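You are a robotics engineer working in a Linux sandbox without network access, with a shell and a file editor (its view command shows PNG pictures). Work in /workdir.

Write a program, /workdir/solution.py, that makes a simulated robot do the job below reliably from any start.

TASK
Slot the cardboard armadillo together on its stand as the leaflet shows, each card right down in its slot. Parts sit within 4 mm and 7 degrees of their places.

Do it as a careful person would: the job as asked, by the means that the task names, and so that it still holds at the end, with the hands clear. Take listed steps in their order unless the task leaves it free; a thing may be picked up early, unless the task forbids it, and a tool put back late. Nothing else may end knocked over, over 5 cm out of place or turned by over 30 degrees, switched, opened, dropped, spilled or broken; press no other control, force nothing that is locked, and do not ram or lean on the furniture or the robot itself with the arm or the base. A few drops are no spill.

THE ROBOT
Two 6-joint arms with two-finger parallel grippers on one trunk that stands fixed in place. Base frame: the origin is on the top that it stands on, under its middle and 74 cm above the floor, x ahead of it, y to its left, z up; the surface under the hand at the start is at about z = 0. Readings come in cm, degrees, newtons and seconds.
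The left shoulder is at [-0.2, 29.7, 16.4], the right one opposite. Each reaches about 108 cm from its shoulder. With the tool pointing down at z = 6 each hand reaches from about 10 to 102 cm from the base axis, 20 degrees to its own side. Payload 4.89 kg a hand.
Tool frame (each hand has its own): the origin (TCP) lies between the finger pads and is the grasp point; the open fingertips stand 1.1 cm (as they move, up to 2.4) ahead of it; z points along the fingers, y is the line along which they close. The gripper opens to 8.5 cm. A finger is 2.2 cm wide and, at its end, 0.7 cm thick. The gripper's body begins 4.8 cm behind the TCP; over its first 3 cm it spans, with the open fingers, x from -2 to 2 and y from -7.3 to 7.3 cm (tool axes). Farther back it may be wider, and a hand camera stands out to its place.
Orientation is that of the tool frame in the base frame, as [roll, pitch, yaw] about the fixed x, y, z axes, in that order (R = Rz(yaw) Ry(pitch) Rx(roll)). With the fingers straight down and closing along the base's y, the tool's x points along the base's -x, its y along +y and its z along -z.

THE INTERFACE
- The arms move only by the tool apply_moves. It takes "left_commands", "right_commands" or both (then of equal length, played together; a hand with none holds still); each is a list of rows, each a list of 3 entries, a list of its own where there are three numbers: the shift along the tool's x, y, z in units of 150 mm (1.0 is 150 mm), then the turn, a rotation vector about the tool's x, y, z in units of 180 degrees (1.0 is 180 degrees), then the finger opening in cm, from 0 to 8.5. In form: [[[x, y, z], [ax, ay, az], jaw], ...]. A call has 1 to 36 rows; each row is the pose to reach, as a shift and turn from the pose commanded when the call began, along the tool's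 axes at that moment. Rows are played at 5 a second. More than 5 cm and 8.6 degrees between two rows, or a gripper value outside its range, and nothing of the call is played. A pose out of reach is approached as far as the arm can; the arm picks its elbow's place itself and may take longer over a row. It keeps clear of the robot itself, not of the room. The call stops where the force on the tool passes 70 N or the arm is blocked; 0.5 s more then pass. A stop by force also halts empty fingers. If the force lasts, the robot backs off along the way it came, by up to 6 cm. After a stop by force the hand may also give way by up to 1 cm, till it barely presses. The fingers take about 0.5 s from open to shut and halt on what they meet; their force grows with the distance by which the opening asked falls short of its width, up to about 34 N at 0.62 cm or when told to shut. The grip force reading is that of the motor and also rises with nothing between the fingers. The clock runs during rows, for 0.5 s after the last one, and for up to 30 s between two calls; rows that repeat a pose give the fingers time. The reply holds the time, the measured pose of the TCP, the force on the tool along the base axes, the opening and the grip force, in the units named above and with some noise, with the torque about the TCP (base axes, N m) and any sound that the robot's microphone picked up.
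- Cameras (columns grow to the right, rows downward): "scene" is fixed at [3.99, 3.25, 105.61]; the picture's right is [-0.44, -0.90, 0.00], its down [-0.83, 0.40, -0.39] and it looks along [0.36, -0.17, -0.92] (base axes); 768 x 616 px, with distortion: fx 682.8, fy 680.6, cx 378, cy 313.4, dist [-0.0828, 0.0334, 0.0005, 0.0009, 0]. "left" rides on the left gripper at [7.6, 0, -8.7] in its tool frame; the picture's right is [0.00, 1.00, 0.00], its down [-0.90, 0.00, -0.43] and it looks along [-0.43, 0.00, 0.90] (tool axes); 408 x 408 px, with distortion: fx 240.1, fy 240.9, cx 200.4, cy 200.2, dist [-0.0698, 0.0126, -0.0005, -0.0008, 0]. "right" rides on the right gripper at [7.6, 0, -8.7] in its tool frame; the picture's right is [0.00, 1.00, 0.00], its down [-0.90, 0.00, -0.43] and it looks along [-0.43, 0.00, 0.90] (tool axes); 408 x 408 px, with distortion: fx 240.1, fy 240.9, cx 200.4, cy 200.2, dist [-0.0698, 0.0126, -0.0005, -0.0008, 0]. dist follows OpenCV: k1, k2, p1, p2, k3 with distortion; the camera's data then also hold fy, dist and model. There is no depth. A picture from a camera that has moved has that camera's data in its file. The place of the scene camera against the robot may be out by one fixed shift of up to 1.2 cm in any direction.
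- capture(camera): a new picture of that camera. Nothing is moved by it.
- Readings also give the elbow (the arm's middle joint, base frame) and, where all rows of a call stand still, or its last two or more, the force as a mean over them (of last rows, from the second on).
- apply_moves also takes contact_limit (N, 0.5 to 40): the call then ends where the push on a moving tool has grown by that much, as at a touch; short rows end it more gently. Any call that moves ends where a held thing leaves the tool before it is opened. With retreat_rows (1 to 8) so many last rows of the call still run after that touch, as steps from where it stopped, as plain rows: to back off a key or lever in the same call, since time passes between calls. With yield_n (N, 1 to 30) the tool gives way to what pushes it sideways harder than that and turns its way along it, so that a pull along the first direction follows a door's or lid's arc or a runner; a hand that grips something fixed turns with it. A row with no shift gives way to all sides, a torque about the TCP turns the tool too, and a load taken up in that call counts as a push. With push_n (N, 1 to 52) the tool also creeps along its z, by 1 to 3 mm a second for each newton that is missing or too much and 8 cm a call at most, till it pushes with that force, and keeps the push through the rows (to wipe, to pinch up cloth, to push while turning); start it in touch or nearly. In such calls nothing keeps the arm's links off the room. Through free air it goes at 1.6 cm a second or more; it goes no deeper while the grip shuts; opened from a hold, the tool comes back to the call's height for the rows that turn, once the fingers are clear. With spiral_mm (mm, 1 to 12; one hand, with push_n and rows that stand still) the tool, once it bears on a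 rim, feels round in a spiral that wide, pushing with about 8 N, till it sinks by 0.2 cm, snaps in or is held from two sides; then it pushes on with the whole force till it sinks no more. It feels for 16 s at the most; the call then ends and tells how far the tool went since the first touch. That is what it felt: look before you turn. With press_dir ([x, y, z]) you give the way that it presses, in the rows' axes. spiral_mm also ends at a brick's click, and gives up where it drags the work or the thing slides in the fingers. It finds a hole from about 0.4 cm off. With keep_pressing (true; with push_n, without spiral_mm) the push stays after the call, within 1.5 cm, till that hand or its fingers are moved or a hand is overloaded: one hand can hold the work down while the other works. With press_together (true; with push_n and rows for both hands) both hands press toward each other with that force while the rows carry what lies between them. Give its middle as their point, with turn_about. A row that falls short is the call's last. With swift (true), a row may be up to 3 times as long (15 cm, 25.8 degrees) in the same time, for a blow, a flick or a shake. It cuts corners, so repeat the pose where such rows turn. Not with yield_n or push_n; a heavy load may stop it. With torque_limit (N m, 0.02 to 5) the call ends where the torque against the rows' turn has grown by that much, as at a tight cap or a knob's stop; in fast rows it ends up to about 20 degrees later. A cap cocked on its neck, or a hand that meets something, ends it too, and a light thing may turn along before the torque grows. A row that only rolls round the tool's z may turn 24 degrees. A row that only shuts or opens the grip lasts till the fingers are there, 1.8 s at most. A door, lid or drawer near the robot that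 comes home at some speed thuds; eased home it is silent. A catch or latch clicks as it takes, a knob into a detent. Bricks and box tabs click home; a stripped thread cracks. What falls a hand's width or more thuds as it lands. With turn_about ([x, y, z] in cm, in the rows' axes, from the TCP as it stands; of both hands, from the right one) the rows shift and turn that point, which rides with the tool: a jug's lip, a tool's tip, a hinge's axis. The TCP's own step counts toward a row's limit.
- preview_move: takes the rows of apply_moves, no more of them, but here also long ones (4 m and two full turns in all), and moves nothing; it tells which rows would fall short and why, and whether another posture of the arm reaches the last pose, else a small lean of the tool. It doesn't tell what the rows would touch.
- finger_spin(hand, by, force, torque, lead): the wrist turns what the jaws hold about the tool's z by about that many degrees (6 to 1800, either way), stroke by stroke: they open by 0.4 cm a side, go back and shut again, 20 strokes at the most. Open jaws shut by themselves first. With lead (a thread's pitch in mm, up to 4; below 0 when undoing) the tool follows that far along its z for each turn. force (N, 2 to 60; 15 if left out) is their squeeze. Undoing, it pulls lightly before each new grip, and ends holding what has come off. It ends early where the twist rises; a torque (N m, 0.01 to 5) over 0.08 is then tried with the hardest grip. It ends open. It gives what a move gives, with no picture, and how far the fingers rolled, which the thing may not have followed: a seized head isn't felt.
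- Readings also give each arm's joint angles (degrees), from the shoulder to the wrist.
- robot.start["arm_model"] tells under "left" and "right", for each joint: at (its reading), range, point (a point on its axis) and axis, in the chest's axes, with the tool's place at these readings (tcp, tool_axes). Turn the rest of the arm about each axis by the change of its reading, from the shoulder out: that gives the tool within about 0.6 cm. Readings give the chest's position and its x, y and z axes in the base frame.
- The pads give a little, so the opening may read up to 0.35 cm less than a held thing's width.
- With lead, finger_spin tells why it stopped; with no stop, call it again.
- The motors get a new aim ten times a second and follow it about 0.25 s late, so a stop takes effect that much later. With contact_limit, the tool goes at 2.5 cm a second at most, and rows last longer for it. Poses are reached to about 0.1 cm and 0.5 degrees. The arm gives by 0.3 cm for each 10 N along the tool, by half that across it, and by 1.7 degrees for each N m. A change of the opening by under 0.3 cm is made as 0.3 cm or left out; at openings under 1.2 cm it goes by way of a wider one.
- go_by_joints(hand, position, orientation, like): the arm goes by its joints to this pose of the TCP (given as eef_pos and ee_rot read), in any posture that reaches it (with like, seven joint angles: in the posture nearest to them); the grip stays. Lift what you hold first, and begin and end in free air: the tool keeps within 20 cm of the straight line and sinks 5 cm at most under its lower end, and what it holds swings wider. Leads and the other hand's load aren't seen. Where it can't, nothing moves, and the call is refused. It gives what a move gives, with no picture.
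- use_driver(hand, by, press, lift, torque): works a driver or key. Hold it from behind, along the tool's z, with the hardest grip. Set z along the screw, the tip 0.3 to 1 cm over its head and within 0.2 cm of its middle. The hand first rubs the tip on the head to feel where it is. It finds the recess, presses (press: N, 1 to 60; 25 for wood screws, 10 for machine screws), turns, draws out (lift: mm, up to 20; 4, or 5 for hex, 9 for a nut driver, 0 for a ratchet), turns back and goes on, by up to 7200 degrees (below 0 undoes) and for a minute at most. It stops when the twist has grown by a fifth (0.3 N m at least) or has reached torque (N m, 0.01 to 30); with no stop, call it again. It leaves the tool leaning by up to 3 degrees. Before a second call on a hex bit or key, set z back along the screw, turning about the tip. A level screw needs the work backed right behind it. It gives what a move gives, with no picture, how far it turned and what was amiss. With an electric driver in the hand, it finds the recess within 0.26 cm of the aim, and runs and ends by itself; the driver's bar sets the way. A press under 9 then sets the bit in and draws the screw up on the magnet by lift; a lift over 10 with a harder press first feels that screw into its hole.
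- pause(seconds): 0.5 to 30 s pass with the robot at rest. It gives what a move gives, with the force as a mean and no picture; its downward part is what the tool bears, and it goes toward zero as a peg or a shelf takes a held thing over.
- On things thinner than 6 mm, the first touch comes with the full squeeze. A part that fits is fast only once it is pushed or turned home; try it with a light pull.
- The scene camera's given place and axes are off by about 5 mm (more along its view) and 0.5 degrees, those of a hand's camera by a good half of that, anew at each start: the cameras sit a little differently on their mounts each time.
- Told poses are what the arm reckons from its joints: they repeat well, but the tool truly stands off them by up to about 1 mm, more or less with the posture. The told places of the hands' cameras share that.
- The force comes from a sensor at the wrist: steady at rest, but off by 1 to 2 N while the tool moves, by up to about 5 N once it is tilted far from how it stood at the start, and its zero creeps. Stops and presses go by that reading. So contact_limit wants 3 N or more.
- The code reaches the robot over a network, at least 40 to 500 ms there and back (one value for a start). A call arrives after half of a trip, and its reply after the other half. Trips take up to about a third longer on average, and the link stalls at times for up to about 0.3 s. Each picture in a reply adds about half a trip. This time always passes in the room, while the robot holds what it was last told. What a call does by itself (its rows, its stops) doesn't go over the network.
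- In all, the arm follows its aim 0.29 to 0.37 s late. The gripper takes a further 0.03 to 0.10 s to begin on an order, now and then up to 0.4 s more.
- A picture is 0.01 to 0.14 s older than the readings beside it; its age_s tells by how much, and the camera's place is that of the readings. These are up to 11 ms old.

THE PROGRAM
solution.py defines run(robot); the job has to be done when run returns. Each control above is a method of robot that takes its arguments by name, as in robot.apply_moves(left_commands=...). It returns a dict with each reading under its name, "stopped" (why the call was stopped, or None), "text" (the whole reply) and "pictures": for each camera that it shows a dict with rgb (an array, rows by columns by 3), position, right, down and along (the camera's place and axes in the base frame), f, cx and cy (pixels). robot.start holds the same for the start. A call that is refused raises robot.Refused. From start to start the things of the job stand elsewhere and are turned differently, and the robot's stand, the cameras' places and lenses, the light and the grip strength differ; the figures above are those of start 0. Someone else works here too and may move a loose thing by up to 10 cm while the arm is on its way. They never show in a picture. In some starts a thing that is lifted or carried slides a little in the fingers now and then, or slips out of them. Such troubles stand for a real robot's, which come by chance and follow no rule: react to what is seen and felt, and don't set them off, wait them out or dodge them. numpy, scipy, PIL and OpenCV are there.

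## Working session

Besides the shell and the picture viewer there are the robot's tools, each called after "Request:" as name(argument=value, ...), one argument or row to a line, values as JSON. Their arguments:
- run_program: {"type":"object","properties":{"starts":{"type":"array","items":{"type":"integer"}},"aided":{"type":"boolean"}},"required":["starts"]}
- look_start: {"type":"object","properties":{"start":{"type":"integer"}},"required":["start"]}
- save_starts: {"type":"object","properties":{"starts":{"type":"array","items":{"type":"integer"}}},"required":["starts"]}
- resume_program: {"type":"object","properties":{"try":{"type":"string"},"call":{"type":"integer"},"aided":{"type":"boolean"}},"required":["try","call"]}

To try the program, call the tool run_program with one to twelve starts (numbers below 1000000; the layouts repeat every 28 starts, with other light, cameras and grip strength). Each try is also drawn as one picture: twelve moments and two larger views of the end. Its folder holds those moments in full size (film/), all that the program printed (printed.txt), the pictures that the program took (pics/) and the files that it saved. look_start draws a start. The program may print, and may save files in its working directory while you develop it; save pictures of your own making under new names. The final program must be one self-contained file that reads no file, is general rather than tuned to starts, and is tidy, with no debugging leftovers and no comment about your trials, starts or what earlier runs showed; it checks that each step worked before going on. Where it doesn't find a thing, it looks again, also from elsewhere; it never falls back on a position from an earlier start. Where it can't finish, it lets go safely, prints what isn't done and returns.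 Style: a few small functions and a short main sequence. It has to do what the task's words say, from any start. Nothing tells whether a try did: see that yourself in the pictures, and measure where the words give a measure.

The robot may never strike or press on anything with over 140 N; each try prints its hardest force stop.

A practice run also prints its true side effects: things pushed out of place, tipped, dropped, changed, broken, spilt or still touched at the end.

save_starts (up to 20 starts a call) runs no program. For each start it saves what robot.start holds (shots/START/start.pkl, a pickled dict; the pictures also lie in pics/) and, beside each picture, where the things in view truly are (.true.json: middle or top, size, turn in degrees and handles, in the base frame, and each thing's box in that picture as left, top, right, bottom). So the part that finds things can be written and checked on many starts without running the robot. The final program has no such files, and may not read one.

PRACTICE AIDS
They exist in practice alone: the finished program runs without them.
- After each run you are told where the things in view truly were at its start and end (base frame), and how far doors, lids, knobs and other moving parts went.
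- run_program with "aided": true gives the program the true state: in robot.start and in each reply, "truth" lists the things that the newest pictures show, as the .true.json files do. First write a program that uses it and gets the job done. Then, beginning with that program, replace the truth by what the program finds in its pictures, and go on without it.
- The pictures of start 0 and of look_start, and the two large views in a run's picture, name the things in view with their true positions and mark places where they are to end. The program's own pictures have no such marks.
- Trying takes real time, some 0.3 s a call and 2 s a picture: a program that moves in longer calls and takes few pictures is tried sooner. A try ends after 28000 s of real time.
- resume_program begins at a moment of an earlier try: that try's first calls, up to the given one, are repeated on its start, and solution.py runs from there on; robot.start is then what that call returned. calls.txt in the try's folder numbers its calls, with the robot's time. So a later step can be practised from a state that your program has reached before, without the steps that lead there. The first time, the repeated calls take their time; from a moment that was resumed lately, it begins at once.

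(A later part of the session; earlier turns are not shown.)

```bash
cd /workdir; sed -n 1,520p dev/main.py
```

```text
"""Slots the cardboard armadillo together. Lengths are in cm, angles in degrees, poses are 4x4 matrices."""
import copy
from collections import namedtuple
from contextlib import suppress
from itertools import product

import cv2
import numpy as np
from numpy.linalg import inv, norm
from scipy.optimize import least_squares
from scipy.spatial import KDTree
from scipy.spatial.transform import Rotation as Rot


class Failed(Exception):
    """The job cannot go on."""


class Setback(Exception):
    """This go went wrong, but another one may work."""


# ---------------------------------------------------------------- geometry

def frame(at=(0, 0, 0), turn=(0, 0, 0)):
    pose = np.eye(4)
    pose[:3, :3] = Rot.from_rotvec(np.array(turn, float), degrees=True).as_matrix()
    pose[:3, 3] = at
    return pose


def place(pose, points):
    return points @ pose[:3, :3].T + pose[:3, 3]


def moved(pose, dofs, amounts):
    full = np.zeros(6)
    full[list(dofs)] = amounts
    return pose @ frame(full[:3], full[3:])


def apart(a, b, lever=0):
    """Distance between two poses; a turn counts as it moves the end of the lever."""
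    return norm((a - b) * (lever, lever, lever, 1))


def raised(pose, by):
    return frame((0, 0, by)) @ pose


def at_height(pose, z):
    return raised(pose, z - pose[2, 3])


def upright(at, yaw=0.0, lean=0.0, roll=0.0):
    """Tool pose pointing down; its camera looks toward yaw, and the fingers tip that way by lean."""
    return frame(at, (0, 0, yaw)) @ frame(turn=(roll, 0, 0)) @ frame(turn=(0, 180 - lean, 0))


def heading(pose, centre=0.0):
    return (np.degrees(np.arctan2(-pose[0, 1], pose[1, 1])) - centre + 180) % 360 - 180 + centre


HALF_TURN = frame(turn=(0, 0, 180))
FLAT, IN_PLANE = (0, 1, 5), (0, 2, 4)


# ---------------------------------------------------------------- the kit

class Shape:
    """A flat outline with a thickness, kept as points with outward normals."""

    def __init__(self, colour, corners, axes, thickness, step, holes=()):
        self.colour = colour
        plane = np.eye(3)[list(axes)]
        self.half = np.cross(*plane) * thickness / 2
        points, normals, rims = [], [], []
        for k, ring in enumerate(map(np.array, (corners, *holes))):
            for a, b in zip(ring, np.roll(ring, -1, 0)):
                n = round(norm(b - a) / step)
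                points += [(a + (i + 0.5) / n * (b - a)) @ plane for i in range(n)]
                normals += [np.array([b[1] - a[1], a[0] - b[0]]) @ plane / norm(b - a)] * n
                rims += [k > 0] * n
        self.points, self.normals, self.rims = map(np.array, (points, normals, rims))
        self.middle = self.points.mean(0)

    def part(self, keep):
        part = copy.copy(self)
        part.points, part.normals, part.rims = self.points[keep], self.normals[keep], self.rims[keep]
        return part

    def skin(self, pose):
        """Points all over both faces."""
        spokes = self.points[::2] - self.middle
        face = np.vstack([self.middle + spokes * t for t in np.linspace(0, 1, int(abs(spokes).max() / 0.7))])
        return place(pose, np.vstack([face + self.half, face - self.half]))

    def walls(self, pose, eye):
        """At which points the side wall shows from eye."""
        return (((place(inv(pose), eye) - self.points) * self.normals).sum(1) > 0) & ~self.rims

    def outline(self, pose, eye):
        """The silhouette as seen from eye: of each edge the near or the far rim."""
        near = self.half * np.sign(place(inv(pose), eye) @ self.half)
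        return self.points + near * np.where(self.walls(pose, eye), -1, 1)[:, None]


def box(w, h, x=0.0, y=0.0):
    return [(x - w / 2, y - h / 2), (x + w / 2, y - h / 2), (x + w / 2, y + h / 2), (x - w / 2, y + h / 2)]


def mirrored(colour, right):
    return Shape(colour, right + [(-u, z) for u, z in right[::-1]], (0, 2), 0.5, 0.25)


def slotted(colour, slot, flank):
    return mirrored(colour, [(0.3, slot), (0.3, 0)] + flank)


def dome(colour, width, height, slot):
    arc = [(width / 2 * np.cos(a), 1.2 + (height - 1.2) * np.sin(a)) for a in np.radians(np.arange(0, 90, 11))]
    return slotted(colour, slot, [(width / 2 - 0.28, 0)] + arc)


def notch(s, right, floor, left):
    return [(s + 0.45, right), (s + 0.3, right - 0.4), (s + 0.3, floor), (s - 0.3, floor), (s - 0.3, left - 0.4), (s - 0.45, left)]


STAND = Shape('wood', box(19, 11), (0, 1), 2.4, 0.5, [box(0.6, 6, x)[::-1] for x in (-3.9, 3.9)])
BASES = {'stand': STAND, 'body board': Shape('ground', box(31, 18), (0, 1), 0.6, 1.0),
         'band board': Shape('ground', box(28, 20), (0, 1), 0.6, 1.0)}
TABLE = Shape('ground', box(30, 30), (0, 1), 0, 0.5)
LEAFLET, FOOT = Shape('any', box(45, 30, 0, 15), (1, 2), 0, 0.7), Shape('any', box(2, 42, 1), (0, 1), 0, 0.5)
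HOLDER = Shape('wood', box(3.3, 2.2), (0, 1), 1.3, 0.5)
LEG = mirrored('brown', [(0.05, 2.9), (0.8, 2.55), (1.2, 1.8), (1.2, 0), (2.9, 0), (2.9, 3.9), (2.4, 6), (1.6, 6.8), (0.3, 6.8), (0.3, 5)])
BODY = Shape('brown', [(-14.9, 0.1), (-11, 0.7), (-8.4, 0), (-4.2, 0), (-4.2, 1.4), (-3.6, 1.4), (-3.6, 0), (3.6, 0), (3.6, 1.4), (4.2, 1.4),
              (4.2, 0), (8.8, 0), (11.1, 1.1), (14.4, 0.75), (14.8, 1.15), (12.6, 2.97), *notch(10.4, 4.05, 2.7, 4.2), (9.5, 4.3),
              *notch(7.8, 5.25, 3.7, 5.7), (6.3, 6.2), *notch(5.2, 6.4, 4.8, 6.7), *notch(2.6, 7.05, 5.4, 7.2), *notch(0, 7.35, 5.6, 7.35),
              *notch(-2.6, 7.2, 5.4, 7.05), *notch(-5.2, 6.7, 4.8, 6.4), (-6.3, 6.2), *notch(-7.8, 5.7, 3.7, 5.25), (-8.5, 5.0),
              (-9.4, 3.7), *notch(-10.4, 3.55, 2.1, 3.25), (-13.3, 1.9)], (0, 2), 0.5, 0.25)
LARGE_SILVER, LARGE_GOLD = dome('silver', 10.4, 8.7, 5.2), dome('gold', 9.2, 8.3, 4.8)
SMALL_SILVER, SMALL_GOLD = dome('silver', 7.8, 7.5, 4.0), dome('gold', 6.2, 6.2, 2.7)
TAIL = slotted('black', 1.45, [(1.1, 0), (1.85, 0.9), (2.2, 2.1), (1.9, 3.4), (1.1, 4.2), (0.1, 4.6)])
EARS = slotted('brown', 1.45, [(1.5, 0), (1.95, 1.35), (1.75, 3.2), (2.4, 4.75), (2.2, 6.55), (1.1, 5.35), (0.1, 4.5)])
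GRIPPER = np.array([(x * (1.1 if z > -1.8 else 2), y * (2.4 if z > -1.8 else 4.4), z)
                    for x in np.linspace(-1, 1, 5) for y in np.linspace(-1, 1, 7) for z in np.arange(2.4, -10, -0.7)])
PADS = Shape('black', box(2.2, 3.6, 0, 0.6), (0, 2), 1.9, 0.15)
PADS = PADS.part(PADS.points[:, 2] > -1.1)
TIP = 2.4

# holder: its place on the board; s, z: its foot's place along and over the stand. The rest are heights over the foot:
# bite: of the fingertips that hold it; lead: of the work that it goes into; clear: the lowest that fingertips may go there
Card = namedtuple('Card', 'name shape board holder s z bite lead clear')

# tool: its pose in the card's frame
Grip = namedtuple('Grip', 'cost width tool')


def steps(head_left):
    """The cards in the leaflet's order; s counts toward the head."""
    left = 1 if head_left else -1
    return [Card('first leg card', LEG, 'body board', (6, -5.5), 3.9, 1.0, 3.2, 1.4, 1.6),
            Card('second leg card', LEG, 'body board', (6, 0), -3.9, 1.0, 3.2, 1.4, 1.6),
            Card('body card', BODY, 'body board', (0, 6), 0, 4.6, 3.2, 3.2, 0),
            Card('large silver band', LARGE_SILVER, 'band board', (-7, -2.4), 0, 5.0, 6.3, 7.0, 7.2),
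            Card('first large gold band', LARGE_GOLD, 'band board', (7, -2.4), 2.6, 5.2, 6.0, 6.7, 6.9),
            Card('second large gold band', LARGE_GOLD, 'band board', (-7, -7.2), -2.6, 5.2, 6.0, 6.7, 6.9),
            Card('first small silver band', SMALL_SILVER, 'band board', (-7, 7.2), 5.2 * left, 5.4, 5.4, 5.9, 6.3),
            Card('second small silver band', SMALL_SILVER, 'band board', (-7, 2.4), -5.2 * left, 5.4, 5.4, 5.9, 6.3),
            Card('first small gold band', SMALL_GOLD, 'band board', (7, 7.2), 7.8 * left, 5.6, 4.4, 4.7, 5.3),
            Card('second small gold band', SMALL_GOLD, 'band board', (7, 2.4), -7.8 * left, 5.6, 4.4, 4.7, 5.3),
            Card('tail ring', TAIL, 'body board', (-6, -5.5), -10.4, 5.25, 3.2, 2.9, 3.75),
            Card('ear card', EARS, 'body board', (-6, 0), 10.4, 5.85, 3.1, 3.0, 3.65)]


def tip_ahead(opening):
    """How far the fingertips stand ahead of the TCP."""
    return np.sqrt(5.715 ** 2 - (opening / 2 - 0.58) ** 2) - 3.285


def room(points, tool, opening):
    """How far the points stay from the fingers, knuckles and camera of a hand that comes along its z to the pose tool."""
    x, y, z = place(inv(tool), points).T
    back, out = tip_ahead(opening) - z, abs(y) - opening / 2
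    parts = [(abs(x) - 1.1, -out, out - 0.7, -back), (abs(x) - 1.1, -out, out - 1.35, 0.65 - back),
             (abs(x) - 2, out - 3.1, 4.2 - back), (abs(x - 3) - 7.5, abs(y) - 4.5, 8.3 - back)]
    return min(np.max(part, 0).min() for part in parts)


def way_in(grasp):
    """The poses before a grasp: high over it, and a little behind it."""
    back = grasp @ frame((0, 0, -8))
    return at_height(back, max(20, back[2, 3] + 4)), back


def bite(card, lean=0):
    """The tool's pose in the frame of a card that it holds ready for its slot: over its middle, so that it hangs straight."""
    return upright((0, 0, card.bite), 0, lean) @ frame((0, 0, -TIP))


def fingertips(held):
    """Where the fingertips are, in the frame of the held card."""
    return place(inv(held), np.array([0, 0, TIP]))


def sits_well(card, held):
    """Whether the fingers have the card by its middle, and enough of it but not too much."""
    u, _, z = fingertips(held)
    return abs(u) < 0.6 and -0.25 < z - card.bite < 0.45 * (card.shape.points[:, 2].max() - card.bite) and held[2, 2] < -0.8


def can_stand(tool):
    """Whether a card that the tool holds so can be stood on its foot."""
    return tool[2, 2] < -0.7


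def face_grips(card):
    """Ways to take a loose card by its faces."""
    for side in (np.eye(4), HALF_TURN):
        yield from (Grip(abs(lean) / 5, 0.5, side @ bite(card, lean)) for lean in range(-24, 25, 8))
        for angle, x in product(range(0, 360, 15), np.arange(-6, 6.1, 0.75)):
            axes = side @ frame(card.shape.middle, (0, angle, 0)) @ frame((x, 0, 0))
            points = place(inv(axes), card.shape.points)
            strip = points[abs(points[:, 0]) < 0.4, 2]
            if len(strip) and np.ptp(strip) > 3:
                yield Grip(25 + abs(x), 0.5, axes @ frame((0, 0, strip.min() + 1.8 - TIP)))


def edge_grips(card):
    """Ways to take a lying card by its edges; the more askew the edges are to the pads, the worse."""
    for side, angle in product((np.eye(4), HALF_TURN), range(0, 360, 5)):
        axes = frame(turn=(0, angle, 0)) @ side @ frame(turn=(90, 0, 0))
        points, normals = card.shape.points @ axes[:3, :3], card.shape.normals @ axes[:3, :3]
        for x in np.arange(points[:, 0].min() + 1, points[:, 0].max() - 1, 0.25):
            strip = abs(points[:, 0] - x) < 1.1
            ends = [strip & (y > y[strip].max() - 0.05) for y in (-points[:, 1], points[:, 1])]
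            a, b = (points[end].mean(0) for end in ends)
            faces = -normals[ends[0]].mean(0), normals[ends[1]].mean(0)
            askew = max(np.degrees(np.arccos(min(1, face @ (b - a) / norm(face) / norm(b - a)))) for face in faces)
            width = b[1] - a[1]
            if askew < 28 and 3 < width < 7.9:
                tool = axes @ frame((x, (a[1] + b[1]) / 2, 0.22 - tip_ahead(width)))
                yield Grip(askew + abs(x - points[:, 0].mean()), width, tool)


# ---------------------------------------------------------------- seeing

class View:
    """A picture with its camera, and masks of the colours that matter."""

    def __init__(self, pic, fix):
        self.pic = pic
        axes = Rot.from_matrix(np.column_stack([pic['right'], pic['down'], pic['along']]))
        self.told = frame(pic['position'], axes.as_rotvec(degrees=True))
        self.pose = self.told @ fix
        self.rgb = cv2.GaussianBlur(pic['rgb'].astype(np.float32), (0, 0), 0.7)
        tint = np.log((self.rgb[..., ::2] + 12) / (self.rgb[..., 1:2] + 12))
        green = (tint[..., 0] < -0.15) & (tint[..., 1] < 0.08)
        tint -= np.median(tint[green], 0) if green.mean() > 0.02 else (-0.39, -0.09)
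        red, blue = tint[..., 0], tint[..., 1]
        self.mat = np.float32(norm(tint, axis=2) < 0.16)
        self.blue = np.float32(norm(tint - (0.15, 0.36), axis=2) < 0.16)
        self.ground = np.maximum(self.mat, self.blue)
        dark, gold = self.rgb.mean(2) < 0.45 * np.median(self.rgb), blue < 0.3 - 1.05 * red
        self.colours = {'gold': gold, 'brown': (red > 0.61) & ~gold, 'silver': (blue > 0.1) & ~dark, 'black': (red < 0.48) & dark}
        self.wood = np.float32((red > 0.27) & (red < 0.61) & ~gold)

    def project(self, points, camera=None):
        q = place(inv(self.pose if camera is None else camera), points)
        x, y = np.moveaxis(np.clip(q[..., :2] / np.maximum(q[..., 2:], 1e-3), -1.5, 1.5), -1, 0)
        k1, k2, p1, p2, k3 = self.pic['dist']
        r = x * x + y * y
        g = 1 + r * (k1 + r * (k2 + r * k3))
        return np.stack([self.pic['f'] * (x * g + 2 * p1 * x * y + p2 * (r + 2 * x * x)) + self.pic['cx'],
                         self.pic['fy'] * (y * g + 2 * p2 * x * y + p1 * (r + 2 * y * y)) + self.pic['cy']], -1)

    def strays(self, colour, things):
        """Masks of what may be a card of this colour, being neither ground nor one of the things, and of all else."""
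        known = self.ground > 0
        for shape, pose in things:
            pixels = self.project(shape.skin(pose)).round().astype(np.int32)
            pixels = pixels[(abs(pixels - 204) < 270).all(1)]
            if shape.colour != 'ground' and len(pixels):
                area = cv2.fillConvexPoly(np.zeros(known.shape, np.uint8), cv2.convexHull(pixels), 1) > 0
                known |= area if shape.colour in (colour, 'any') else area & ~self.colours[colour]
        known = cv2.dilate(np.float32(known), None)
        return 1 - known, known


def sample(image, pixels):
    return cv2.remap(image, pixels.astype(np.float32), None, cv2.INTER_LINEAR,
                     borderMode=cv2.BORDER_CONSTANT, borderValue=(np.nan,) * 4)


def search(masked, shape, pose, dofs, span, step, swing, tick):
    """The pose on a grid that best has, for each (view, mask, mask), the first inside the outline and the second outside."""
    shifts = np.arange(-round(span / step), round(span / step) + 1) * step
    grid = np.zeros((len(shifts) ** 2, 3))
    grid[:, dofs[:2]] = np.dstack(np.meshgrid(shifts, shifts)).reshape(-1, 2)
    grid = grid[np.argsort(norm(grid, axis=1))]
    every, best = max(1, len(shape.points) // 70), (-1, pose)
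    for angle in sorted(np.arange(-round(swing / tick), round(swing / tick) + 1) * tick, key=abs):
        turn, score = frame(shape.middle, np.eye(3)[dofs[2] - 3] * angle) @ frame(-shape.middle), 0
        for view, *masks in masked:
            points = shape.outline(pose @ turn, view.pose[:3, 3])
            inner, outer = (sample(mask, view.project(place(pose, place(turn, (points + shape.normals * d)[::every]) + grid[:, None])))
                            for mask, d in zip(masks, (-step, step)))
            score += np.nan_to_num(inner * outer).mean(1) / len(masked)
        if score.max() > best[0]:
            best = score.max(), pose @ frame(grid[score.argmax()]) @ turn
    return best


def match(view, shape, pose, reach):
    """Outline points, the strongest edge within reach pixels of each, its direction and its weight."""
    if shape is STAND:
        shape = shape.part(~shape.walls(pose, view.pose[:3, 3]))
    points = shape.outline(pose, view.pose[:3, 3])
    pixels = view.project(place(pose, points))
    ahead, out = (view.project(place(pose, points + d * 0.01)) - pixels for d in (np.cross(shape.normals, shape.half), shape.normals))
    normals = ahead[:, ::-1] * (1, -1) / (norm(ahead, axis=1)[:, None] + 1e-12)
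    normals *= np.sign((normals * out).sum(1))[:, None]
    offsets = np.arange(-reach - 1, reach + 1.1, 0.5)
    profile = sample(view.rgb, pixels[:, None] + offsets[:, None] * normals[:, None])
    slope = np.nan_to_num(norm(profile[:, 2:] - profile[:, :-2], axis=2))
    before, here, after = slope[:, :-2], slope[:, 1:-1], slope[:, 2:]
    peaks = here * ((here >= before) & (here > after)) / (1 + (offsets[2:-2] / reach) ** 2)
    i = np.flatnonzero(peaks.max(1) > 4)
    k = peaks.argmax(1)[i]
    offset = offsets[2:-2][k] + 0.25 * (after[i, k] - before[i, k]) / (2 * here[i, k] - before[i, k] - after[i, k])
    return points[i], pixels[i] + offset[:, None] * normals[i], normals[i], np.minimum(here[i, k] / 20, 1)


def misses(view, found, pose, camera=None):
    points, pixels, normals, _ = found
    return ((pixels - view.project(place(pose, points), camera)) * normals).sum(1)


def refine(views, shape, pose, dofs, reaches=(5, 3, 2), stiff=0.3):
    """Fits the outline to the pictures' edges; gives the pose and the share of the outline that is matched."""
    for reach in reaches:
        pairs = [(view, match(view, shape, pose, reach)) for view in views]
        fit = least_squares(lambda x: np.concatenate([misses(v, f, moved(pose, dofs, x)) * f[3] for v, f in pairs] + [x * stiff]),
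                            np.zeros(len(dofs)), loss='cauchy', f_scale=reach / 5)
        pose = moved(pose, dofs, fit.x)
    return pose, np.mean([(np.abs(misses(v, f, pose)) < 1).sum() for v, f in pairs]) / len(shape.points)


def locate(view, shape, guess, span, swing):
    """Pose of the stand or a board, or None."""
    masked = [(view, view.wood, view.ground) if shape is STAND else (view, view.blue, view.mat)]
    guesses = guess, search(masked, shape, guess, FLAT, span, 1.0, swing, 6)[1]
    score, pose = max((search(masked, shape, pose, FLAT, 1.5, 0.3, 6, 1.5) for pose in guesses), key=lambda fit: fit[0])
    pose, share = refine([view], shape, pose, FLAT)
    d = inv(guess) @ pose
    print('  locate %d score %.2f share %.2f' % (len(shape.points), score, share), d[:2, 3].round(2), round(heading(d), 2))
    return pose if score > 0.2 and share > 0.25 else None


def locate_card(view, shape, guess):
    """Pose of a card that is held up against the mat and may have slid in its plane, or None."""
    masked = [(view, 1 - view.ground, view.ground)]
    guesses = guess, search(masked, shape, guess, IN_PLANE, 4, 0.4, 90, 5)[1]
    guesses = [search(masked, shape, pose, IN_PLANE, 0.6, 0.15, 6, 1.5)[1] for pose in guesses]
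    pose, share = max((refine([view], shape, pose, IN_PLANE, (4, 2)) for pose in guesses), key=lambda fit: fit[1])
    d = inv(guess) @ pose
    print('  held share %.2f' % share, d[[0, 2], 3].round(2), round(np.degrees(np.arctan2(d[0, 2], d[2, 2])), 1))
    return pose if share > 0.5 else None


def locate_leaflet(view):
    """Pose of the leaflet, which leans back from its foot on the mat."""
    return search([(view, 1 - view.ground, view.mat)], FOOT, frame((52, -4, 0)), FLAT, 16, 0.5, 2, 2)[1] @ frame(turn=(0, 28, 0))


def overlap(masked, shape, at, turns, margin):
    """For many poses of the shape's middle at once, how well the first masks lie inside its outline and the second outside."""
    every, score = len(shape.points) // 40, 0
    rings = [(shape.points - shape.middle + shape.normals * d)[::every] @ turns.swapaxes(1, 2) + at[:, None] for d in (-margin, margin)]
    for view, *masks in masked:
        inner, outer = (sample(mask, view.project(ring)) for mask, ring in zip(masks, rings))
        score += np.nan_to_num(inner * outer).mean(1) / len(masked)
    return score * (rings[0][..., 2].min(1) > -margin)


def swarm(masked, shape, spot):
    """Distinct poses near spot that suit the masks, the best first: random ones, bettered step by step."""
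    rng, poses = np.random.default_rng(0), []
    at = rng.uniform((spot[0] - 18, spot[1] - 18, 0), (spot[0] + 18, spot[1] + 18, 17), (30000, 8, 3))
    solid = np.mean([np.nan_to_num(sample(cv2.blur(stray, (5, 5)), view.project(at))) for view, stray, _ in masked], 0)
    at = rng.choice(at.reshape(-1, 3), 30000, p=(solid.ravel() ** 4 + 1e-9) / (solid ** 4 + 1e-9).sum(dtype=float))
    turns = Rot.random(len(at), rng).as_matrix()
    for count, margin in ((1500, 1.0), (400, 0.7), (150, 0.5), (80, 0.35)):
        score = overlap(masked, shape, at, turns, margin)
        at, turns, score = (values[np.argsort(-score)[:count]] for values in (at, turns, score))
        for _ in range(25):
            wobble = rng.normal(0, margin * rng.random((count, 1)), (count, 6))
            tried = at + wobble[:, :3], turns @ Rot.from_rotvec(wobble[:, 3:] / np.ptp(shape.points, axis=0)[[2, 0, 0]] * 3).as_matrix()
            new = overlap(masked, shape, *tried, margin)
            at[new > score], turns[new > score], score = tried[0][new > score], tried[1][new > score], np.maximum(new, score)
    for k in np.argsort(-score):
        pose = frame(at[k], Rot.from_matrix(turns[k]).as_rotvec(degrees=True)) @ frame(-shape.middle)
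        poses += [pose] * all(apart(pose, other) > 1 for other in poses)
    return poses


def flattened(shape, pose):
    """The nearest pose in which the card lies flat on the table or on a board."""
    middle = place(pose, shape.middle)
    level = Rot.align_vectors([(0, 0, np.sign(pose[2, 1]))], [pose[:3, 1]])[0].as_rotvec(degrees=True)
    return frame((*middle[:2], 0.25 if middle[2] < 0.7 else 0.85), level) @ frame(-middle) @ pose


def locate_fallen(views, shape, spot, things, likely):
    """Pose of a card that has come to rest anyhow near spot or in one of the likely poses, or None."""
    masked = [(view, *view.strays(shape.colour, things)) for view in views]
    guesses = [search(masked, shape, pose, IN_PLANE, 1.5, 0.3, 20, 5)[1] for pose in likely] + swarm(masked, shape, spot)[:11]
    guesses = [search(masked, shape, refine(views, shape, pose, range(6), (5, 3))[0], IN_PLANE, 0.6, 0.3, 180, 6)[1] for pose in guesses]
    fits = [refine(views, shape, pose, range(6), (3, 2)) for pose in (*likely, *guesses)]
    scores = [overlap(masked, shape, place(pose, shape.middle[None]), pose[None, :3, :3], 0.4)[0] for pose, _ in fits]
    score, (pose, share) = max(zip(scores, fits), key=lambda fit: fit[0] + fit[1][1])
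    flat, flat_share = refine(views, shape, flattened(shape, pose), IN_PLANE, (3, 2))
    if apart(flat, pose, 7) < 1.3 and flat_share > share - 0.17:
        pose = flat
    print('  fallen share %.2f' % share, place(pose, shape.middle).round(2), 'tilt %.0f' % np.degrees(np.arccos(min(1, abs(pose[2, 1])))), 'score %.2f' % score)
    return pose if share > 0.5 and share + score > 0.9 else None


def calibrate(views, stand):
    """The camera's true place on its hand, from several views of the stand; None if they disagree."""
    poses = [search([(view, view.wood, view.ground)], STAND, stand, FLAT, 2, 0.3, 3, 1.5)[1] for view in views]
    poses = [refine([view], STAND, pose, FLAT)[0] for view, pose in zip(views, poses)]
    x = np.zeros(10)
    for scale in (1.5, 0.6, 0.35, 0.35):
        found = [match(view, STAND, pose, 3) for view, pose in zip(views, poses)]

        def residuals(x):
            fix, pose = frame(x[:3], x[3:6]), moved(stand, FLAT, x[6:9])
            return np.concatenate([(misses(v, f, pose, v.told @ fix) - x[9]) * f[3] for v, f in zip(views, found)] + [x[:6] * 0.5])

        x = least_squares(residuals, x, loss='cauchy', f_scale=scale).x
        poses = [moved(stand, FLAT, x[6:9])] * len(views)
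        for view in views:
            view.pose = view.told @ frame(x[:3], x[3:6])
    shares = [(np.abs(misses(v, f, poses[0])) < 1).sum() / len(STAND.points) for v, f in zip(views, found)]
    print('cal', x.round(2), np.round(shares, 2))
    return frame(x[:3], x[3:6]) if min(shares) > 0.35 else None


# ---------------------------------------------------------------- moving

class Hand:
    reading = None
    spot = None  # where the card in work was last held or seen, once it has left its holder

    def __init__(self, robot, name, side):
        self.robot, self.name, self.side = robot, name, side
        self.jaw, self.fix, self.held, self.centre = 8.5, np.eye(4), None, -35 * side
        self.home, self.ahead = upright((40, 52 * side, 34)), upright((56, 38 * side, 42))
        self.meeting = upright((32, 4 * side, 26), -20 * side, 0, -45 * side)

    def read(self, what):
        return Hand.reading[f'{self.name}_{what}']

    @property
    def pose(self):
        return frame(self.read('eef_pos'), Rot.from_euler('xyz', self.read('ee_rot'), degrees=True).as_rotvec(degrees=True))

    def twist(self, pose):
        return abs(heading(pose, self.centre) - self.centre)

    def wrist(self, tool):
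        """The middles of the wrist's joints, with the tool at this pose."""
        middle = place(tool, np.array([0, 0, -24]))
        across = np.cross((0, 0, 1), middle - (6, 42 * self.side, 0))
        inward = np.cross(across, tool[:3, 2])
        return np.cumsum([middle, 10 * inward / norm(inward), 12.7 * self.side * across / norm(across)], 0)

    def path(self, start, goal, step):
        """Poses along a straight line; the wrist turns the way round that its joint allows."""
        yaws = [heading(pose, self.centre) for pose in (start, goal)]
        tilts = [frame(turn=(0, 0, -yaw)) @ pose for yaw, pose in zip(yaws, (start, goal))]
        tilt = Rot.from_matrix((inv(tilts[0]) @ tilts[1])[:3, :3]).as_rotvec(degrees=True)
        shift, yaw = goal[:3, 3] - start[:3, 3], yaws[1] - yaws[0]
        n = int(max(norm(shift) / step, (abs(yaw) + norm(tilt)) / 8)) + 1
        return [frame(shift * t) @ start @ frame(turn=start[2, :3] * yaw * t) @ frame(turn=tilt * t) for t in np.arange(1, n + 1) / n]

    def rows(self, poses):
        steps = [inv(self.pose) @ pose for pose in poses]
        return {self.name + '_commands': [[(s[:3, 3] / 15).tolist(), (Rot.from_matrix(s[:3, :3]).as_rotvec() / np.pi).tolist(), self.jaw]
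                                          for s in steps]}

    def reaches(self, grasp):
        """Whether the arm gets to the grasp and through the poses before it, with a little to spare."""
        poses = [frame((-0.7, 0, 0)) @ pose for pose in (*way_in(grasp), grasp)]
        return self.twist(grasp) < 160 and 'fall short' not in self.robot.preview_move(**self.rows(poses))['text']

    def play(self, poses, **limits):
        """One call; False if a touch ended it."""
        try:
            Hand.reading = self.robot.apply_moves(**self.rows(poses), **limits)
        except self.robot.Refused as refusal:
            raise Setback(refusal) from refusal
        if self.held is not None:
            Hand.spot = self.pose[:3, 3]
            if not self.holds():
                self.held = None
                raise Setback('it slipped out of the fingers')
        if Hand.reading['stopped'] and not limits:
            raise Setback(Hand.reading['stopped'])
        return not Hand.reading['stopped']

    def move(self, *goals, step=4.0, **limits):
        """Goes through the poses; True if it got to the last one."""
        poses = [self.pose]
        for goal in goals:
            poses += self.path(poses[-1], goal, step)
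        poses = poses[1:] + poses[-1:]
        calls = [poses[k:k + 36] for k in range(0, len(poses), 36)]
        return all(self.play(call, **limits) and apart(self.pose, call[-1], 5) < 0.5 for call in calls)
```

```bash
cd /workdir; sed -n 520,1100p dev/main.py
```

```text
        return all(self.play(call, **limits) and apart(self.pose, call[-1], 5) < 0.5 for call in calls)

    def reach(self, *goals):
        if not self.move(*goals):
            raise Setback(f'the {self.name} hand cannot get there')

    def push_down(self, goal, force):
        """Goes slowly down to just under goal; gives how far over it the hand was stopped."""
        self.move(raised(goal, -0.5), step=0.3, contact_limit=force)
        return self.pose[2, 3] - goal[2, 3]

    def grip(self, opening):
        self.jaw, self.held = opening, None
        self.play([self.pose] * 3)

    def holds(self):
        width = self.read('gripper_width')
        return 0.3 < width < 0.8 if self.jaw == 0 else width > self.jaw + 0.1 and self.read('grasp_force') > 6

    def release(self):
        self.grip(min(self.jaw + 1.6, 8.5))

    def approach(self, grasp, opening):
        self.jaw = opening
        self.reach(*way_in(grasp))

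    def close_on(self, grasp):
        """Feels its way to the grasp and shuts the fingers on a card's faces."""
        if not self.move(grasp, contact_limit=6):
            raise Setback(f'the {self.name} fingers could not get round the card')
        self.grip(0)
        if not self.holds():
            raise Setback(f'the {self.name} fingers found no card')

    def take(self, pose, tool, opening):
        """Grips the card at pose by its faces."""
        self.approach(pose @ tool, opening)
        self.close_on(pose @ tool)
        self.held = inv(self.pose) @ pose

    def pinch(self, pose, grip):
        """Grips the lying card at pose by its edges, no harder than need be; the fingertips feel for what it lies on."""
        grasp = pose @ grip.tool
        self.approach(grasp, min(grip.width + 0.9, 8.5))
        advance = tip_ahead(grip.width) - tip_ahead(self.jaw)
        if self.move(grasp @ frame((0, 0, -1)), contact_limit=6):
            self.move(grasp @ frame((0, 0, advance + 0.5)), step=0.2, contact_limit=3.5)
        print('  touch %.2f' % (advance - (inv(grasp) @ self.pose)[2, 3]))
        if (inv(grasp) @ self.pose)[2, 3] < advance - 0.35:
            raise Setback('the fingers could not get round its edges')
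        self.move(self.pose @ frame((0, 0, -advance)))
        while not self.holds() or self.read('grasp_force') < 15:
            if self.jaw < grip.width - 1:
                raise Setback('it was not between the fingers')
            self.grip(self.jaw - 0.35)
        print('  pinched', round(grip.width, 2), self.read('gripper_width'), self.read('grasp_force'))
        self.held = inv(self.pose) @ pose

    def lift(self):
        """Raises the held card over all else, and away from the shoulder."""
        self.move(raised(self.pose, 3), step=1.0)
        self.move(frame((np.clip(32 - self.pose[0, 3], 0, 5), 0, 0)) @ at_height(self.pose, max(22, self.pose[2, 3] + 3)))

    def go_home(self):
        if apart(self.pose, self.home) > 1:
            back = self.pose @ frame((0, 0, -6 * (self.held is None and self.pose[2, 3] < 30)))
            self.move(back, at_height(back, max(back[2, 3], 25)), self.home)

    def look(self):
        return View(self.robot.capture(camera=self.name)['pictures'][self.name], self.fix)


# ---------------------------------------------------------------- the job

class Job:
    def __init__(self, robot):
        Hand.reading = robot.start
        self.left, self.right = self.hands = Hand(robot, 'left', 1), Hand(robot, 'right', -1)
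        self.places, self.fitted = {}, {}

    def other(self, hand):
        return self.right if hand is self.left else self.left

    @property
    def body(self):
        return self.places['stand'] @ self.fitted['body card'] if 'body card' in self.fitted else None

    def rest(self, card):
        return self.places[card.board] @ frame((*card.holder, 0.3))

    def clutter(self, card):
        """Shape and pose of all that stands about, but for this card."""
        things = [(BASES.get(name, LEAFLET), pose) for name, pose in self.places.items()]
        for other in steps(True):
            things += [(HOLDER, self.rest(other) @ frame((x, 0, 0.65))) for x in ((-6, 6) if other.shape is BODY else (0,))]
            if other.name in self.fitted:
                things.append((other.shape, self.places['stand'] @ self.fitted[other.name]))
            elif other.name != card.name:
                things.append((other.shape, self.rest(other)))
        return things

    def scan(self, hand, name, guess):
        """Looks for the stand or a board in the part of the table round guess."""
        for aside, yaw in ((0, 0), (0, -60 * hand.side), (10, 0), (-10, 0)):
            hand.move(upright(guess[:3, 3] * (1, 1, 0) + (0, aside, 35), yaw))
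            pose = locate(hand.look(), BASES[name], guess, 22, 90 if name == 'stand' else 42)
            if pose is not None:
                return pose
        raise Failed(f'the {name} is nowhere to be seen')

    def find(self, hand, name, yaw, height=26):
        """Measures the stand or a board from right over it, following it if it has been moved."""
        for _ in range(4):
            last = self.places[name]
            hand.move(upright((*last[:2, 3], height), yaw) @ frame((-3, 0, 0)))
            pose = locate(hand.look(), BASES[name], last, 12, 24)
            self.places[name] = self.scan(hand, name, last) if pose is None else pose
            if pose is not None and apart(pose, last) < 2:
                return pose
        raise Failed(f'the {name} cannot be measured')

    def calibrate(self, hand):
        for _ in range(3):
            stand, views = self.find(hand, 'stand', hand.centre), []
            for yaw, z, aside in ((0, 24, 9), (0, 24, -9), (-120, 24, 0), (-120, 14, 0), (-30, 14, 0), (60, 14, 0), (130, 14, 0)):
                hand.move(upright((*stand[:2, 3], z), hand.centre + yaw) @ frame((0, aside, 0)))
                views.append(hand.look())
            fix = calibrate(views, stand)
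            if fix is not None:
                hand.fix = fix
                return
        raise Failed(f'the {hand.name} camera gives no steady view of the stand')

    def survey(self):
        for hand in self.hands:
            hand.move(at_height(hand.pose, 35), hand.home)
        for hand, name, y in ((self.left, 'body board', 20), (self.right, 'band board', -30)):
            self.places[name] = self.scan(hand, name, frame((33, y, 0.3)))
            if hand is self.left:
                self.places['stand'] = self.scan(hand, 'stand', frame((35, -6, 1.2)))
                self.places['leaflet'] = locate_leaflet(hand.look())
                print('  locate leaflet', self.places['leaflet'][0, 3])
            self.calibrate(hand)
            hand.go_home()

    def obstacles(self, card):
        return np.vstack([shape.skin(pose) for shape, pose in self.clutter(card)])

    def make_way(self, hand, pose):
        """Turns the other arm's shoulder away from where this hand is to reach."""
        if pose[0, 3] < 36 and pose[1, 3] * hand.side < -10:
            self.other(hand).move(self.other(hand).ahead)

    def pick(self, hand, card):
        hand.jaw = 2.0
        self.find(hand, card.board, heading(self.places[card.board]), 24)
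        rest = self.rest(card)
        hand.move(upright((36, 0.7 * rest[1, 3], 22)))
        self.make_way(hand, rest)
        lean = next((lean for lean in (0, -15, -25) if hand.reaches(rest @ bite(card, lean))), -35)
        print(card.name, hand.name, 'lean', lean)
        hand.take(rest, bite(card, lean), 2.0)
        hand.lift()

    def seek(self, card):
        """Pose of a fallen card, from four sides; the places nearest to where it was lost are searched first."""
        spots = [Hand.spot[:2]] + sorted(product((24, 46), (-50, -25, 0, 25, 50)), key=lambda spot: norm(spot - Hand.spot[:2]))
        for _ in range(13):
            spot, views = np.array(spots.pop(0) if spots else Hand.spot[:2]), []
            hand = self.left if spot[1] > 0 else self.right
            self.other(hand).go_home()
            hand.jaw = 8.5
            for yaw in (-135, -45, 45, 135):
                over = upright((*spot, 22), hand.centre + yaw) @ frame((10, 0, 0))
                over[:2, 3] = np.clip(over[:2, 3], (24 if abs(over[1, 3]) < 20 else 31, -55), (self.places['leaflet'][0, 3] - 3, 55))
                hand.move(over)
                views.append(hand.look())
            pose = locate_fallen(views, card.shape, spot, self.clutter(card), (self.rest(card), self.seat(card, 0)))
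            if pose is not None:
                Hand.spot = place(pose, card.shape.middle)
                if norm(Hand.spot[:2] - spot) < 8:
                    hand.go_home()
                    return pose
                spots.insert(0, Hand.spot[:2])
        raise Failed(f'the {card.name} has fallen and is nowhere to be seen')

    def plans(self, hand, card, pose, points):
        """Ways to take a loose card: cost, which hand, which grip, and where the working hand then takes it over."""
        points, giver = points[norm(points[:, :2] - Hand.spot[:2], axis=1) < 17], self.other(hand)
        for grip in (*face_grips(card), *edge_grips(card)):
            grasp = pose @ grip.tool
            if grasp[2, 2] < -0.64 and (free := room(points, grasp, min(grip.width + 0.9, 8.5))) > 0.1:
                cost = grip.cost + 8 * max(0, 1 - free) + 15 * (1 + grasp[2, 2])
                yield cost + 40 * (not can_stand(grip.tool)), hand, grip, None
                yield cost + 45, giver, grip, None
                taker = frame(turn=(0, 0, 180 * (grip.tool[1, 2] * hand.side < 0))) @ bite(card)
                spare = room(place(taker, GRIPPER), grip.tool, grip.width)
                if grip.width > 1 and spare > 0.25 and giver.twist(hand.meeting @ inv(taker) @ grip.tool) < 150:
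                    yield cost + 3 * max(0, 1.5 - spare), giver, grip, taker

    def choose(self, hand, card, pose, tried):
        """The best of the plans that is in reach, leaves the wrist clear, and has not failed before."""
        points = np.vstack([self.obstacles(card), TABLE.skin(frame((*Hand.spot[:2], 0)))]) - (0, 0, 0.25)
        plans = sorted(self.plans(hand, card, pose, points),
                       key=lambda plan: plan[0] + 20 * sum(apart(pose @ plan[2].tool, old, 2) < 1.5 for old in tried))
        tree = KDTree(points)
        plans = [plan for plan in plans if tree.query(plan[1].wrist(pose @ plan[2].tool))[0].min() > 7.5]
        for cost, picker, grip, taker in plans[:10] + plans[10::len(plans) // 30 + 1]:
            self.make_way(picker, pose)
            if picker.reaches(pose @ grip.tool):
                print('  plans', f'{len(plans)}:{cost:.0f}{picker.name[0]}{"F" if grip.width < 1 else "E"}{"" if taker is None else "H"}')
                tried.append(pose @ grip.tool)
                return picker, grip, taker
        raise Failed(f'the {card.name} lies where it cannot be taken')

    def draw_out(self, hand, card):
        """Lifts a loose card, first drawing it out sideways if it lies under the model."""
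        x, y, z = place(inv(self.places['stand']) @ hand.pose @ hand.held, card.shape.points).T
        side, start = np.sign(y.mean()), raised(hand.pose, 0.8)
        under = self.body is not None and abs(x).min() < 15 and z.min() < 3.4
        out = frame(self.places['stand'][:3, 1] * side * max(0, 5.6 - (y * side).min()) * under) @ start
        hand.move(start, out, step=1.0, contact_limit=8)
        hand.lift()

    def set_down(self, hand, card, turn):
        """Brings the held card down on the clearest bit of the table, with the tool turned as given."""
        outline = place(turn @ hand.held, card.shape.points[::4])
        centred = frame((*-outline.mean(0)[:2], -outline[:, 2].min()))
        points = self.obstacles(card)
        tree = KDTree(points[:, :2])

        def merit(spot):
            clear = tree.query(place(spot @ centred, outline)[:, :2])[0].min()
            return min(clear, 5) + min(room(points, spot @ centred @ turn, hand.jaw + 1.6), 3) - 0.1 * apart(spot, frame((32, 0, 0)))

        spots = product(np.arange(20, self.places['leaflet'][0, 3], 3), range(-24, 52 if card.shape is BODY else 25, 3), (-45, 0, 45))
        tool = max((frame((x, y, 0), (0, 0, yaw)) for x, y, yaw in spots), key=merit) @ centred @ turn
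        print('  lay', tool[:2, 3].round(1), round(heading(tool)))
        hand.reach(at_height(hand.pose, 26), at_height(tool, 26), raised(tool, 2.5))
        hand.push_down(tool, 4)

    def lay_down(self, hand, card):
        """Leaves the card lying on the table."""
        self.set_down(hand, card, upright((0, 0, 0), 0, 0, -25 * hand.side * (hand.jaw == 0)))
        hand.release()
        hand.move(hand.pose @ frame((0, 0, -6)), step=1.5)

    def regrip(self, hand, card):
        """Stands the card on the table and slides the loosened fingers to their proper place on it."""
        side = frame(turn=(0, 0, 180 * (hand.held[1, 1] < 0)))
        self.set_down(hand, card, side @ inv(hand.held))
        pose = at_height(hand.pose @ hand.held, 0)
        hand.grip(1.3)
        hand.close_on(pose @ side @ bite(card))
        hand.held = inv(hand.pose) @ pose
        hand.lift()

    def hand_over(self, giver, hand, taker):
        """The giver holds the card out by its edges, and the hand takes it by its faces."""
        offer = hand.meeting @ inv(taker) @ inv(giver.held)
        giver.reach(at_height(giver.pose, offer[2, 3]), offer)
        hand.take(giver.pose @ giver.held, taker, 1.9)
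        giver.release()

    def retrieve(self, hand, card, tried):
        """Gets a fallen card into the hand, or at least to a better place."""
        pose = self.seek(card)
        if self.pinched(card, pose):
            return self.resume(hand, card, pose)
        picker, grip, taker = self.choose(hand, card, pose, tried)
        if Hand.spot[2] > 7 and self.body is not None:
            self.hold_body(self.other(picker))
        if grip.width > 1:
            picker.pinch(pose, grip)
        else:
            picker.take(pose, grip.tool, 1.4)
        self.draw_out(picker, card)
        if taker is not None:
            self.hand_over(picker, hand, taker)
        elif picker is not hand or not can_stand(grip.tool):
            self.lay_down(picker, card)

    def inspect(self, hand, card):
        """Measures the card's pose in the hand, as the other hand's camera sees it beside the finger pads."""
        eye = self.other(hand)
        eye.jaw = 8.5
        for x in (38, 32, 44):
            hand.move(upright((x, 21 * hand.side, 27), -35 * hand.side, 0, -28 * hand.side))
            middle = place(hand.pose @ hand.held, card.shape.middle)
            eye.move(upright(middle, 55 * hand.side, 27) @ frame((1.0, 0, -9.4)))
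            view = eye.look()
            eye.move(eye.home)
            tool, _ = refine([view], PADS, hand.pose, (0, 2), (3, 2))
            pose = locate_card(view, card.shape, tool @ hand.held)
            if pose is not None:
                hand.held = inv(tool) @ pose
                return
        raise Setback('it cannot be made out in the hand')

    def seat(self, card, flip):
        """Where the card belongs, by the stand."""
        base = self.places['stand'] if self.body is None else self.body @ frame((0, 0, -3.4))
        return base @ frame((card.s, 0, card.z - 1.2), (0, 0, 90 * (card.shape is not BODY) + flip))

    def hold_body(self, hand):
        """Holds the body card by the end on this hand's side, so that it cannot tip."""
        s = 12.9 * np.sign(self.body[1, 0] * hand.side)
        end = self.body @ frame((s, 0, 0.2), (0, 0, 180 * (s < 0)))
        grasp = end @ upright((0, 0, 0), 0, -18) @ frame((0, 0, -TIP))
        if hand.twist(grasp) > 125:
            grasp = end @ upright((0, 0, TIP), 180)
        hand.jaw = 2.0
        hand.reach(at_height(grasp, 25), raised(grasp, 3.5))
        hand.close_on(grasp)

    def sight(self, hand, card, flip):
        """The card's seat as seen from close over it."""
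        view = hand.look()
        if self.body is None:
            stand = locate(view, STAND, self.places['stand'], 2, 6)
            if stand is None:
                raise Setback('the stand has been moved')
            self.places['stand'] = stand
            return self.seat(card, flip)
        body, share = refine([view], BODY.part(BODY.points[:, 0] * np.sign(card.s) >= abs(card.s) - 2), self.body, (1, 5), (3, 2), 1.0)
        d = inv(self.body) @ body
        print('  body share %.2f' % share, (place(d, np.array([card.s, 0, 0])) - (card.s, 0, 0))[:2].round(2), round(heading(d), 2))
        if share < 0.3:
            raise Setback('the body card is not where it was')
        return body @ inv(self.body) @ self.seat(card, flip)

    def lower(self, hand, card, seat):
        """Pushes the held card into its slot as far as the fingers may go, trying to each side where it is blocked."""
        force, slack = (6, 0.06) if card.shape is LEG else (12, 0.13)
        last = max(0, card.clear + 0.5 - fingertips(hand.held)[2])
        gap = min(card.lead, (inv(seat) @ hand.pose @ hand.held)[2, 3])
        for x, y in ((0, 0), (0, 1), (0, -1), (2, 0), (-2, 0), (0, 2), (0, -2), (4, 0), (-4, 0), (6, 0), (-6, 0)):
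            aim = seat @ frame((x * slack, y * slack, 0)) @ inv(hand.held)
            hand.move(raised(aim, gap + 0.3), contact_limit=force)
            gap = last + hand.push_down(raised(aim, last), force)
            print('  seat', (inv(seat) @ hand.pose @ hand.held)[:3, 3].round(2), round(last - 0.5, 2), bool(Hand.reading['stopped']))
            if gap > 0.7 and card.shape is LEG:
                hand.play([hand.pose] * 2, push_n=8, spiral_mm=3, press_dir=(-hand.pose[2, :3]).tolist())
                gap = hand.pose[2, 3] - aim[2, 3]
                print('  spiral', (inv(seat) @ hand.pose @ hand.held)[:3, 3].round(2), Hand.reading['text'].split('chest axes')[-1][-250:])
            if gap < max(0.7, last - 0.2):
                return gap
            if gap > card.lead + 0.7:
                break
            if self.body is not None and not self.other(hand).holds():
                self.hold_body(self.other(hand))
        if gap > card.lead - 2.7:
            raise Setback('it does not go into its slot')
        return gap

    def press(self, hand, card, seat, gap):
        """Lets go, and pushes on the card's top with the shut fingertips to feel that it is right down."""
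        points = card.shape.points
        top = upright(place(seat, np.array([0, 0, points[abs(points[:, 0]) < 1.15, 2].max() + TIP])), heading(hand.pose))
        hand.grip(1.3)
        hand.move(at_height(hand.pose, top[2, 3] + gap + 2.5), step=1.5)
        hand.jaw = 0
        hand.move(raised(top, gap + 2.5), raised(top, gap + 1.2))
        proud = hand.push_down(top, 12)
        print('  press %.2f' % proud, bool(Hand.reading['stopped']))
        hand.move(raised(hand.pose, 0.03 * hand.read('contact_force')[2]))
        hand.grip(1.3)  # shut fingertips can wedge in the card's top and take it along
        if abs(proud) > 0.3:
            raise Setback('it is not right down in its slot')

    def pinched(self, card, pose):
        """Whether the card stands in its notch, where it cannot be pulled up without taking the body card along."""
        x, y, z = (inv(self.seat(card, 0)) @ pose)[:3, 3]
        return self.body is not None and abs(x) < 1.5 and abs(y) < 0.45 and z < card.lead - 0.7 and pose[2, 2] > 0.95

    def put_in(self, hand, card, flip):
        try:
            if abs(card.s) > 4:
                self.hold_body(self.other(hand))
            seat = self.sight(hand, card, flip)
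            self.press(hand, card, seat, self.lower(hand, card, seat))
            self.fitted[card.name] = inv(self.places['stand']) @ seat
        finally:
            if hand.held is not None and self.pinched(card, hand.pose @ hand.held):
                hand.release()

    def insert(self, hand, card):
        flip = min((0, 180), key=lambda flip: hand.twist(self.seat(card, flip) @ inv(hand.held)))
        self.find(hand, 'stand', heading(self.seat(card, flip) @ inv(hand.held)))
        goal = self.seat(card, flip) @ inv(hand.held)
        hand.reach(at_height(goal, 26), raised(goal, {LEG: 8.5, BODY: 6}.get(card.shape, 15 - card.z)))
        self.put_in(hand, card, flip)

    def resume(self, hand, card, pose):
        """Takes a card that stands part way down its notch, and goes on from there."""
        flip = min((0, 180), key=lambda flip: hand.twist(self.seat(card, flip) @ bite(card)))
        offset = inv(self.seat(card, flip)) @ pose
        tool = raised(bite(card), max(0, card.clear - card.bite - offset[2, 3]))
        hand.take(pose @ frame(turn=(0, 0, 180 * (offset[0, 0] < 0))), tool, 1.4)
        self.put_in(hand, card, flip)

    def withdraw(self):
        """The hands go home: first an empty one, last one that holds the body card."""
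        for _ in range(3):
            with suppress(Setback):
                for hand in sorted(self.hands, key=lambda hand: hand.holds() * (1 + (hand.held is None))):
                    if hand.held is None and hand.holds():
                        hand.release()
                    hand.go_home()
                return
        raise Failed('the hands cannot be taken away')

    def advance(self, hand, card, tried):
        """Takes the card one stage nearer to its slot, from wherever it is."""
        if self.other(hand).held is not None:
            return self.lay_down(self.other(hand), card)
        if Hand.spot is None:
            self.pick(hand, card)
        elif hand.held is None:
            return self.retrieve(hand, card, tried)
        self.inspect(hand, card)
        if sits_well(card, hand.held):
            return self.insert(hand, card)
        print('bad bite')
        return self.regrip(hand, card) if can_stand(inv(hand.held)) else self.lay_down(hand, card)

    def fit(self, card):
        """Has goes at the card till it is in its slot; after two that leave it unlifted, it counts as fallen."""
        by_left = self.body is None or abs(card.s) > 4 and card.s * self.body[1, 0] > 0
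        Hand.spot, tried = None, []
        for go in range(16):
            if go == 2 and Hand.spot is None:
                Hand.spot = self.rest(card)[:3, 3]
            try:
                self.advance(self.left if by_left else self.right, card, tried)
            except Setback as setback:
                print(f'{card.name}: {setback}')
            self.withdraw()
            if card.name in self.fitted:
                return
        raise Failed(f'the {card.name} could not be fitted')

    def give_up(self, trouble):
        """Puts down what is held, takes the hands away and tells what is left."""
        left = [card for card in steps(True) if card.name not in self.fitted]
        print(f'Stopped: {trouble}. Not fitted: {", ".join(card.name for card in left) or "nothing"}.')
        for hand in self.hands:
            with suppress(Setback):
                if hand.held is not None:
                    self.lay_down(hand, left[0])
        with suppress(Failed):
            self.withdraw()


def run(robot):
    job = Job(robot)
    try:
        job.survey()
        for card in steps(True)[:3]:
            job.fit(card)
        for card in steps(job.body[1, 0] > 0)[3:]:
            job.fit(card)
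    except (Failed, Setback) as trouble:
        job.give_up(trouble)
```

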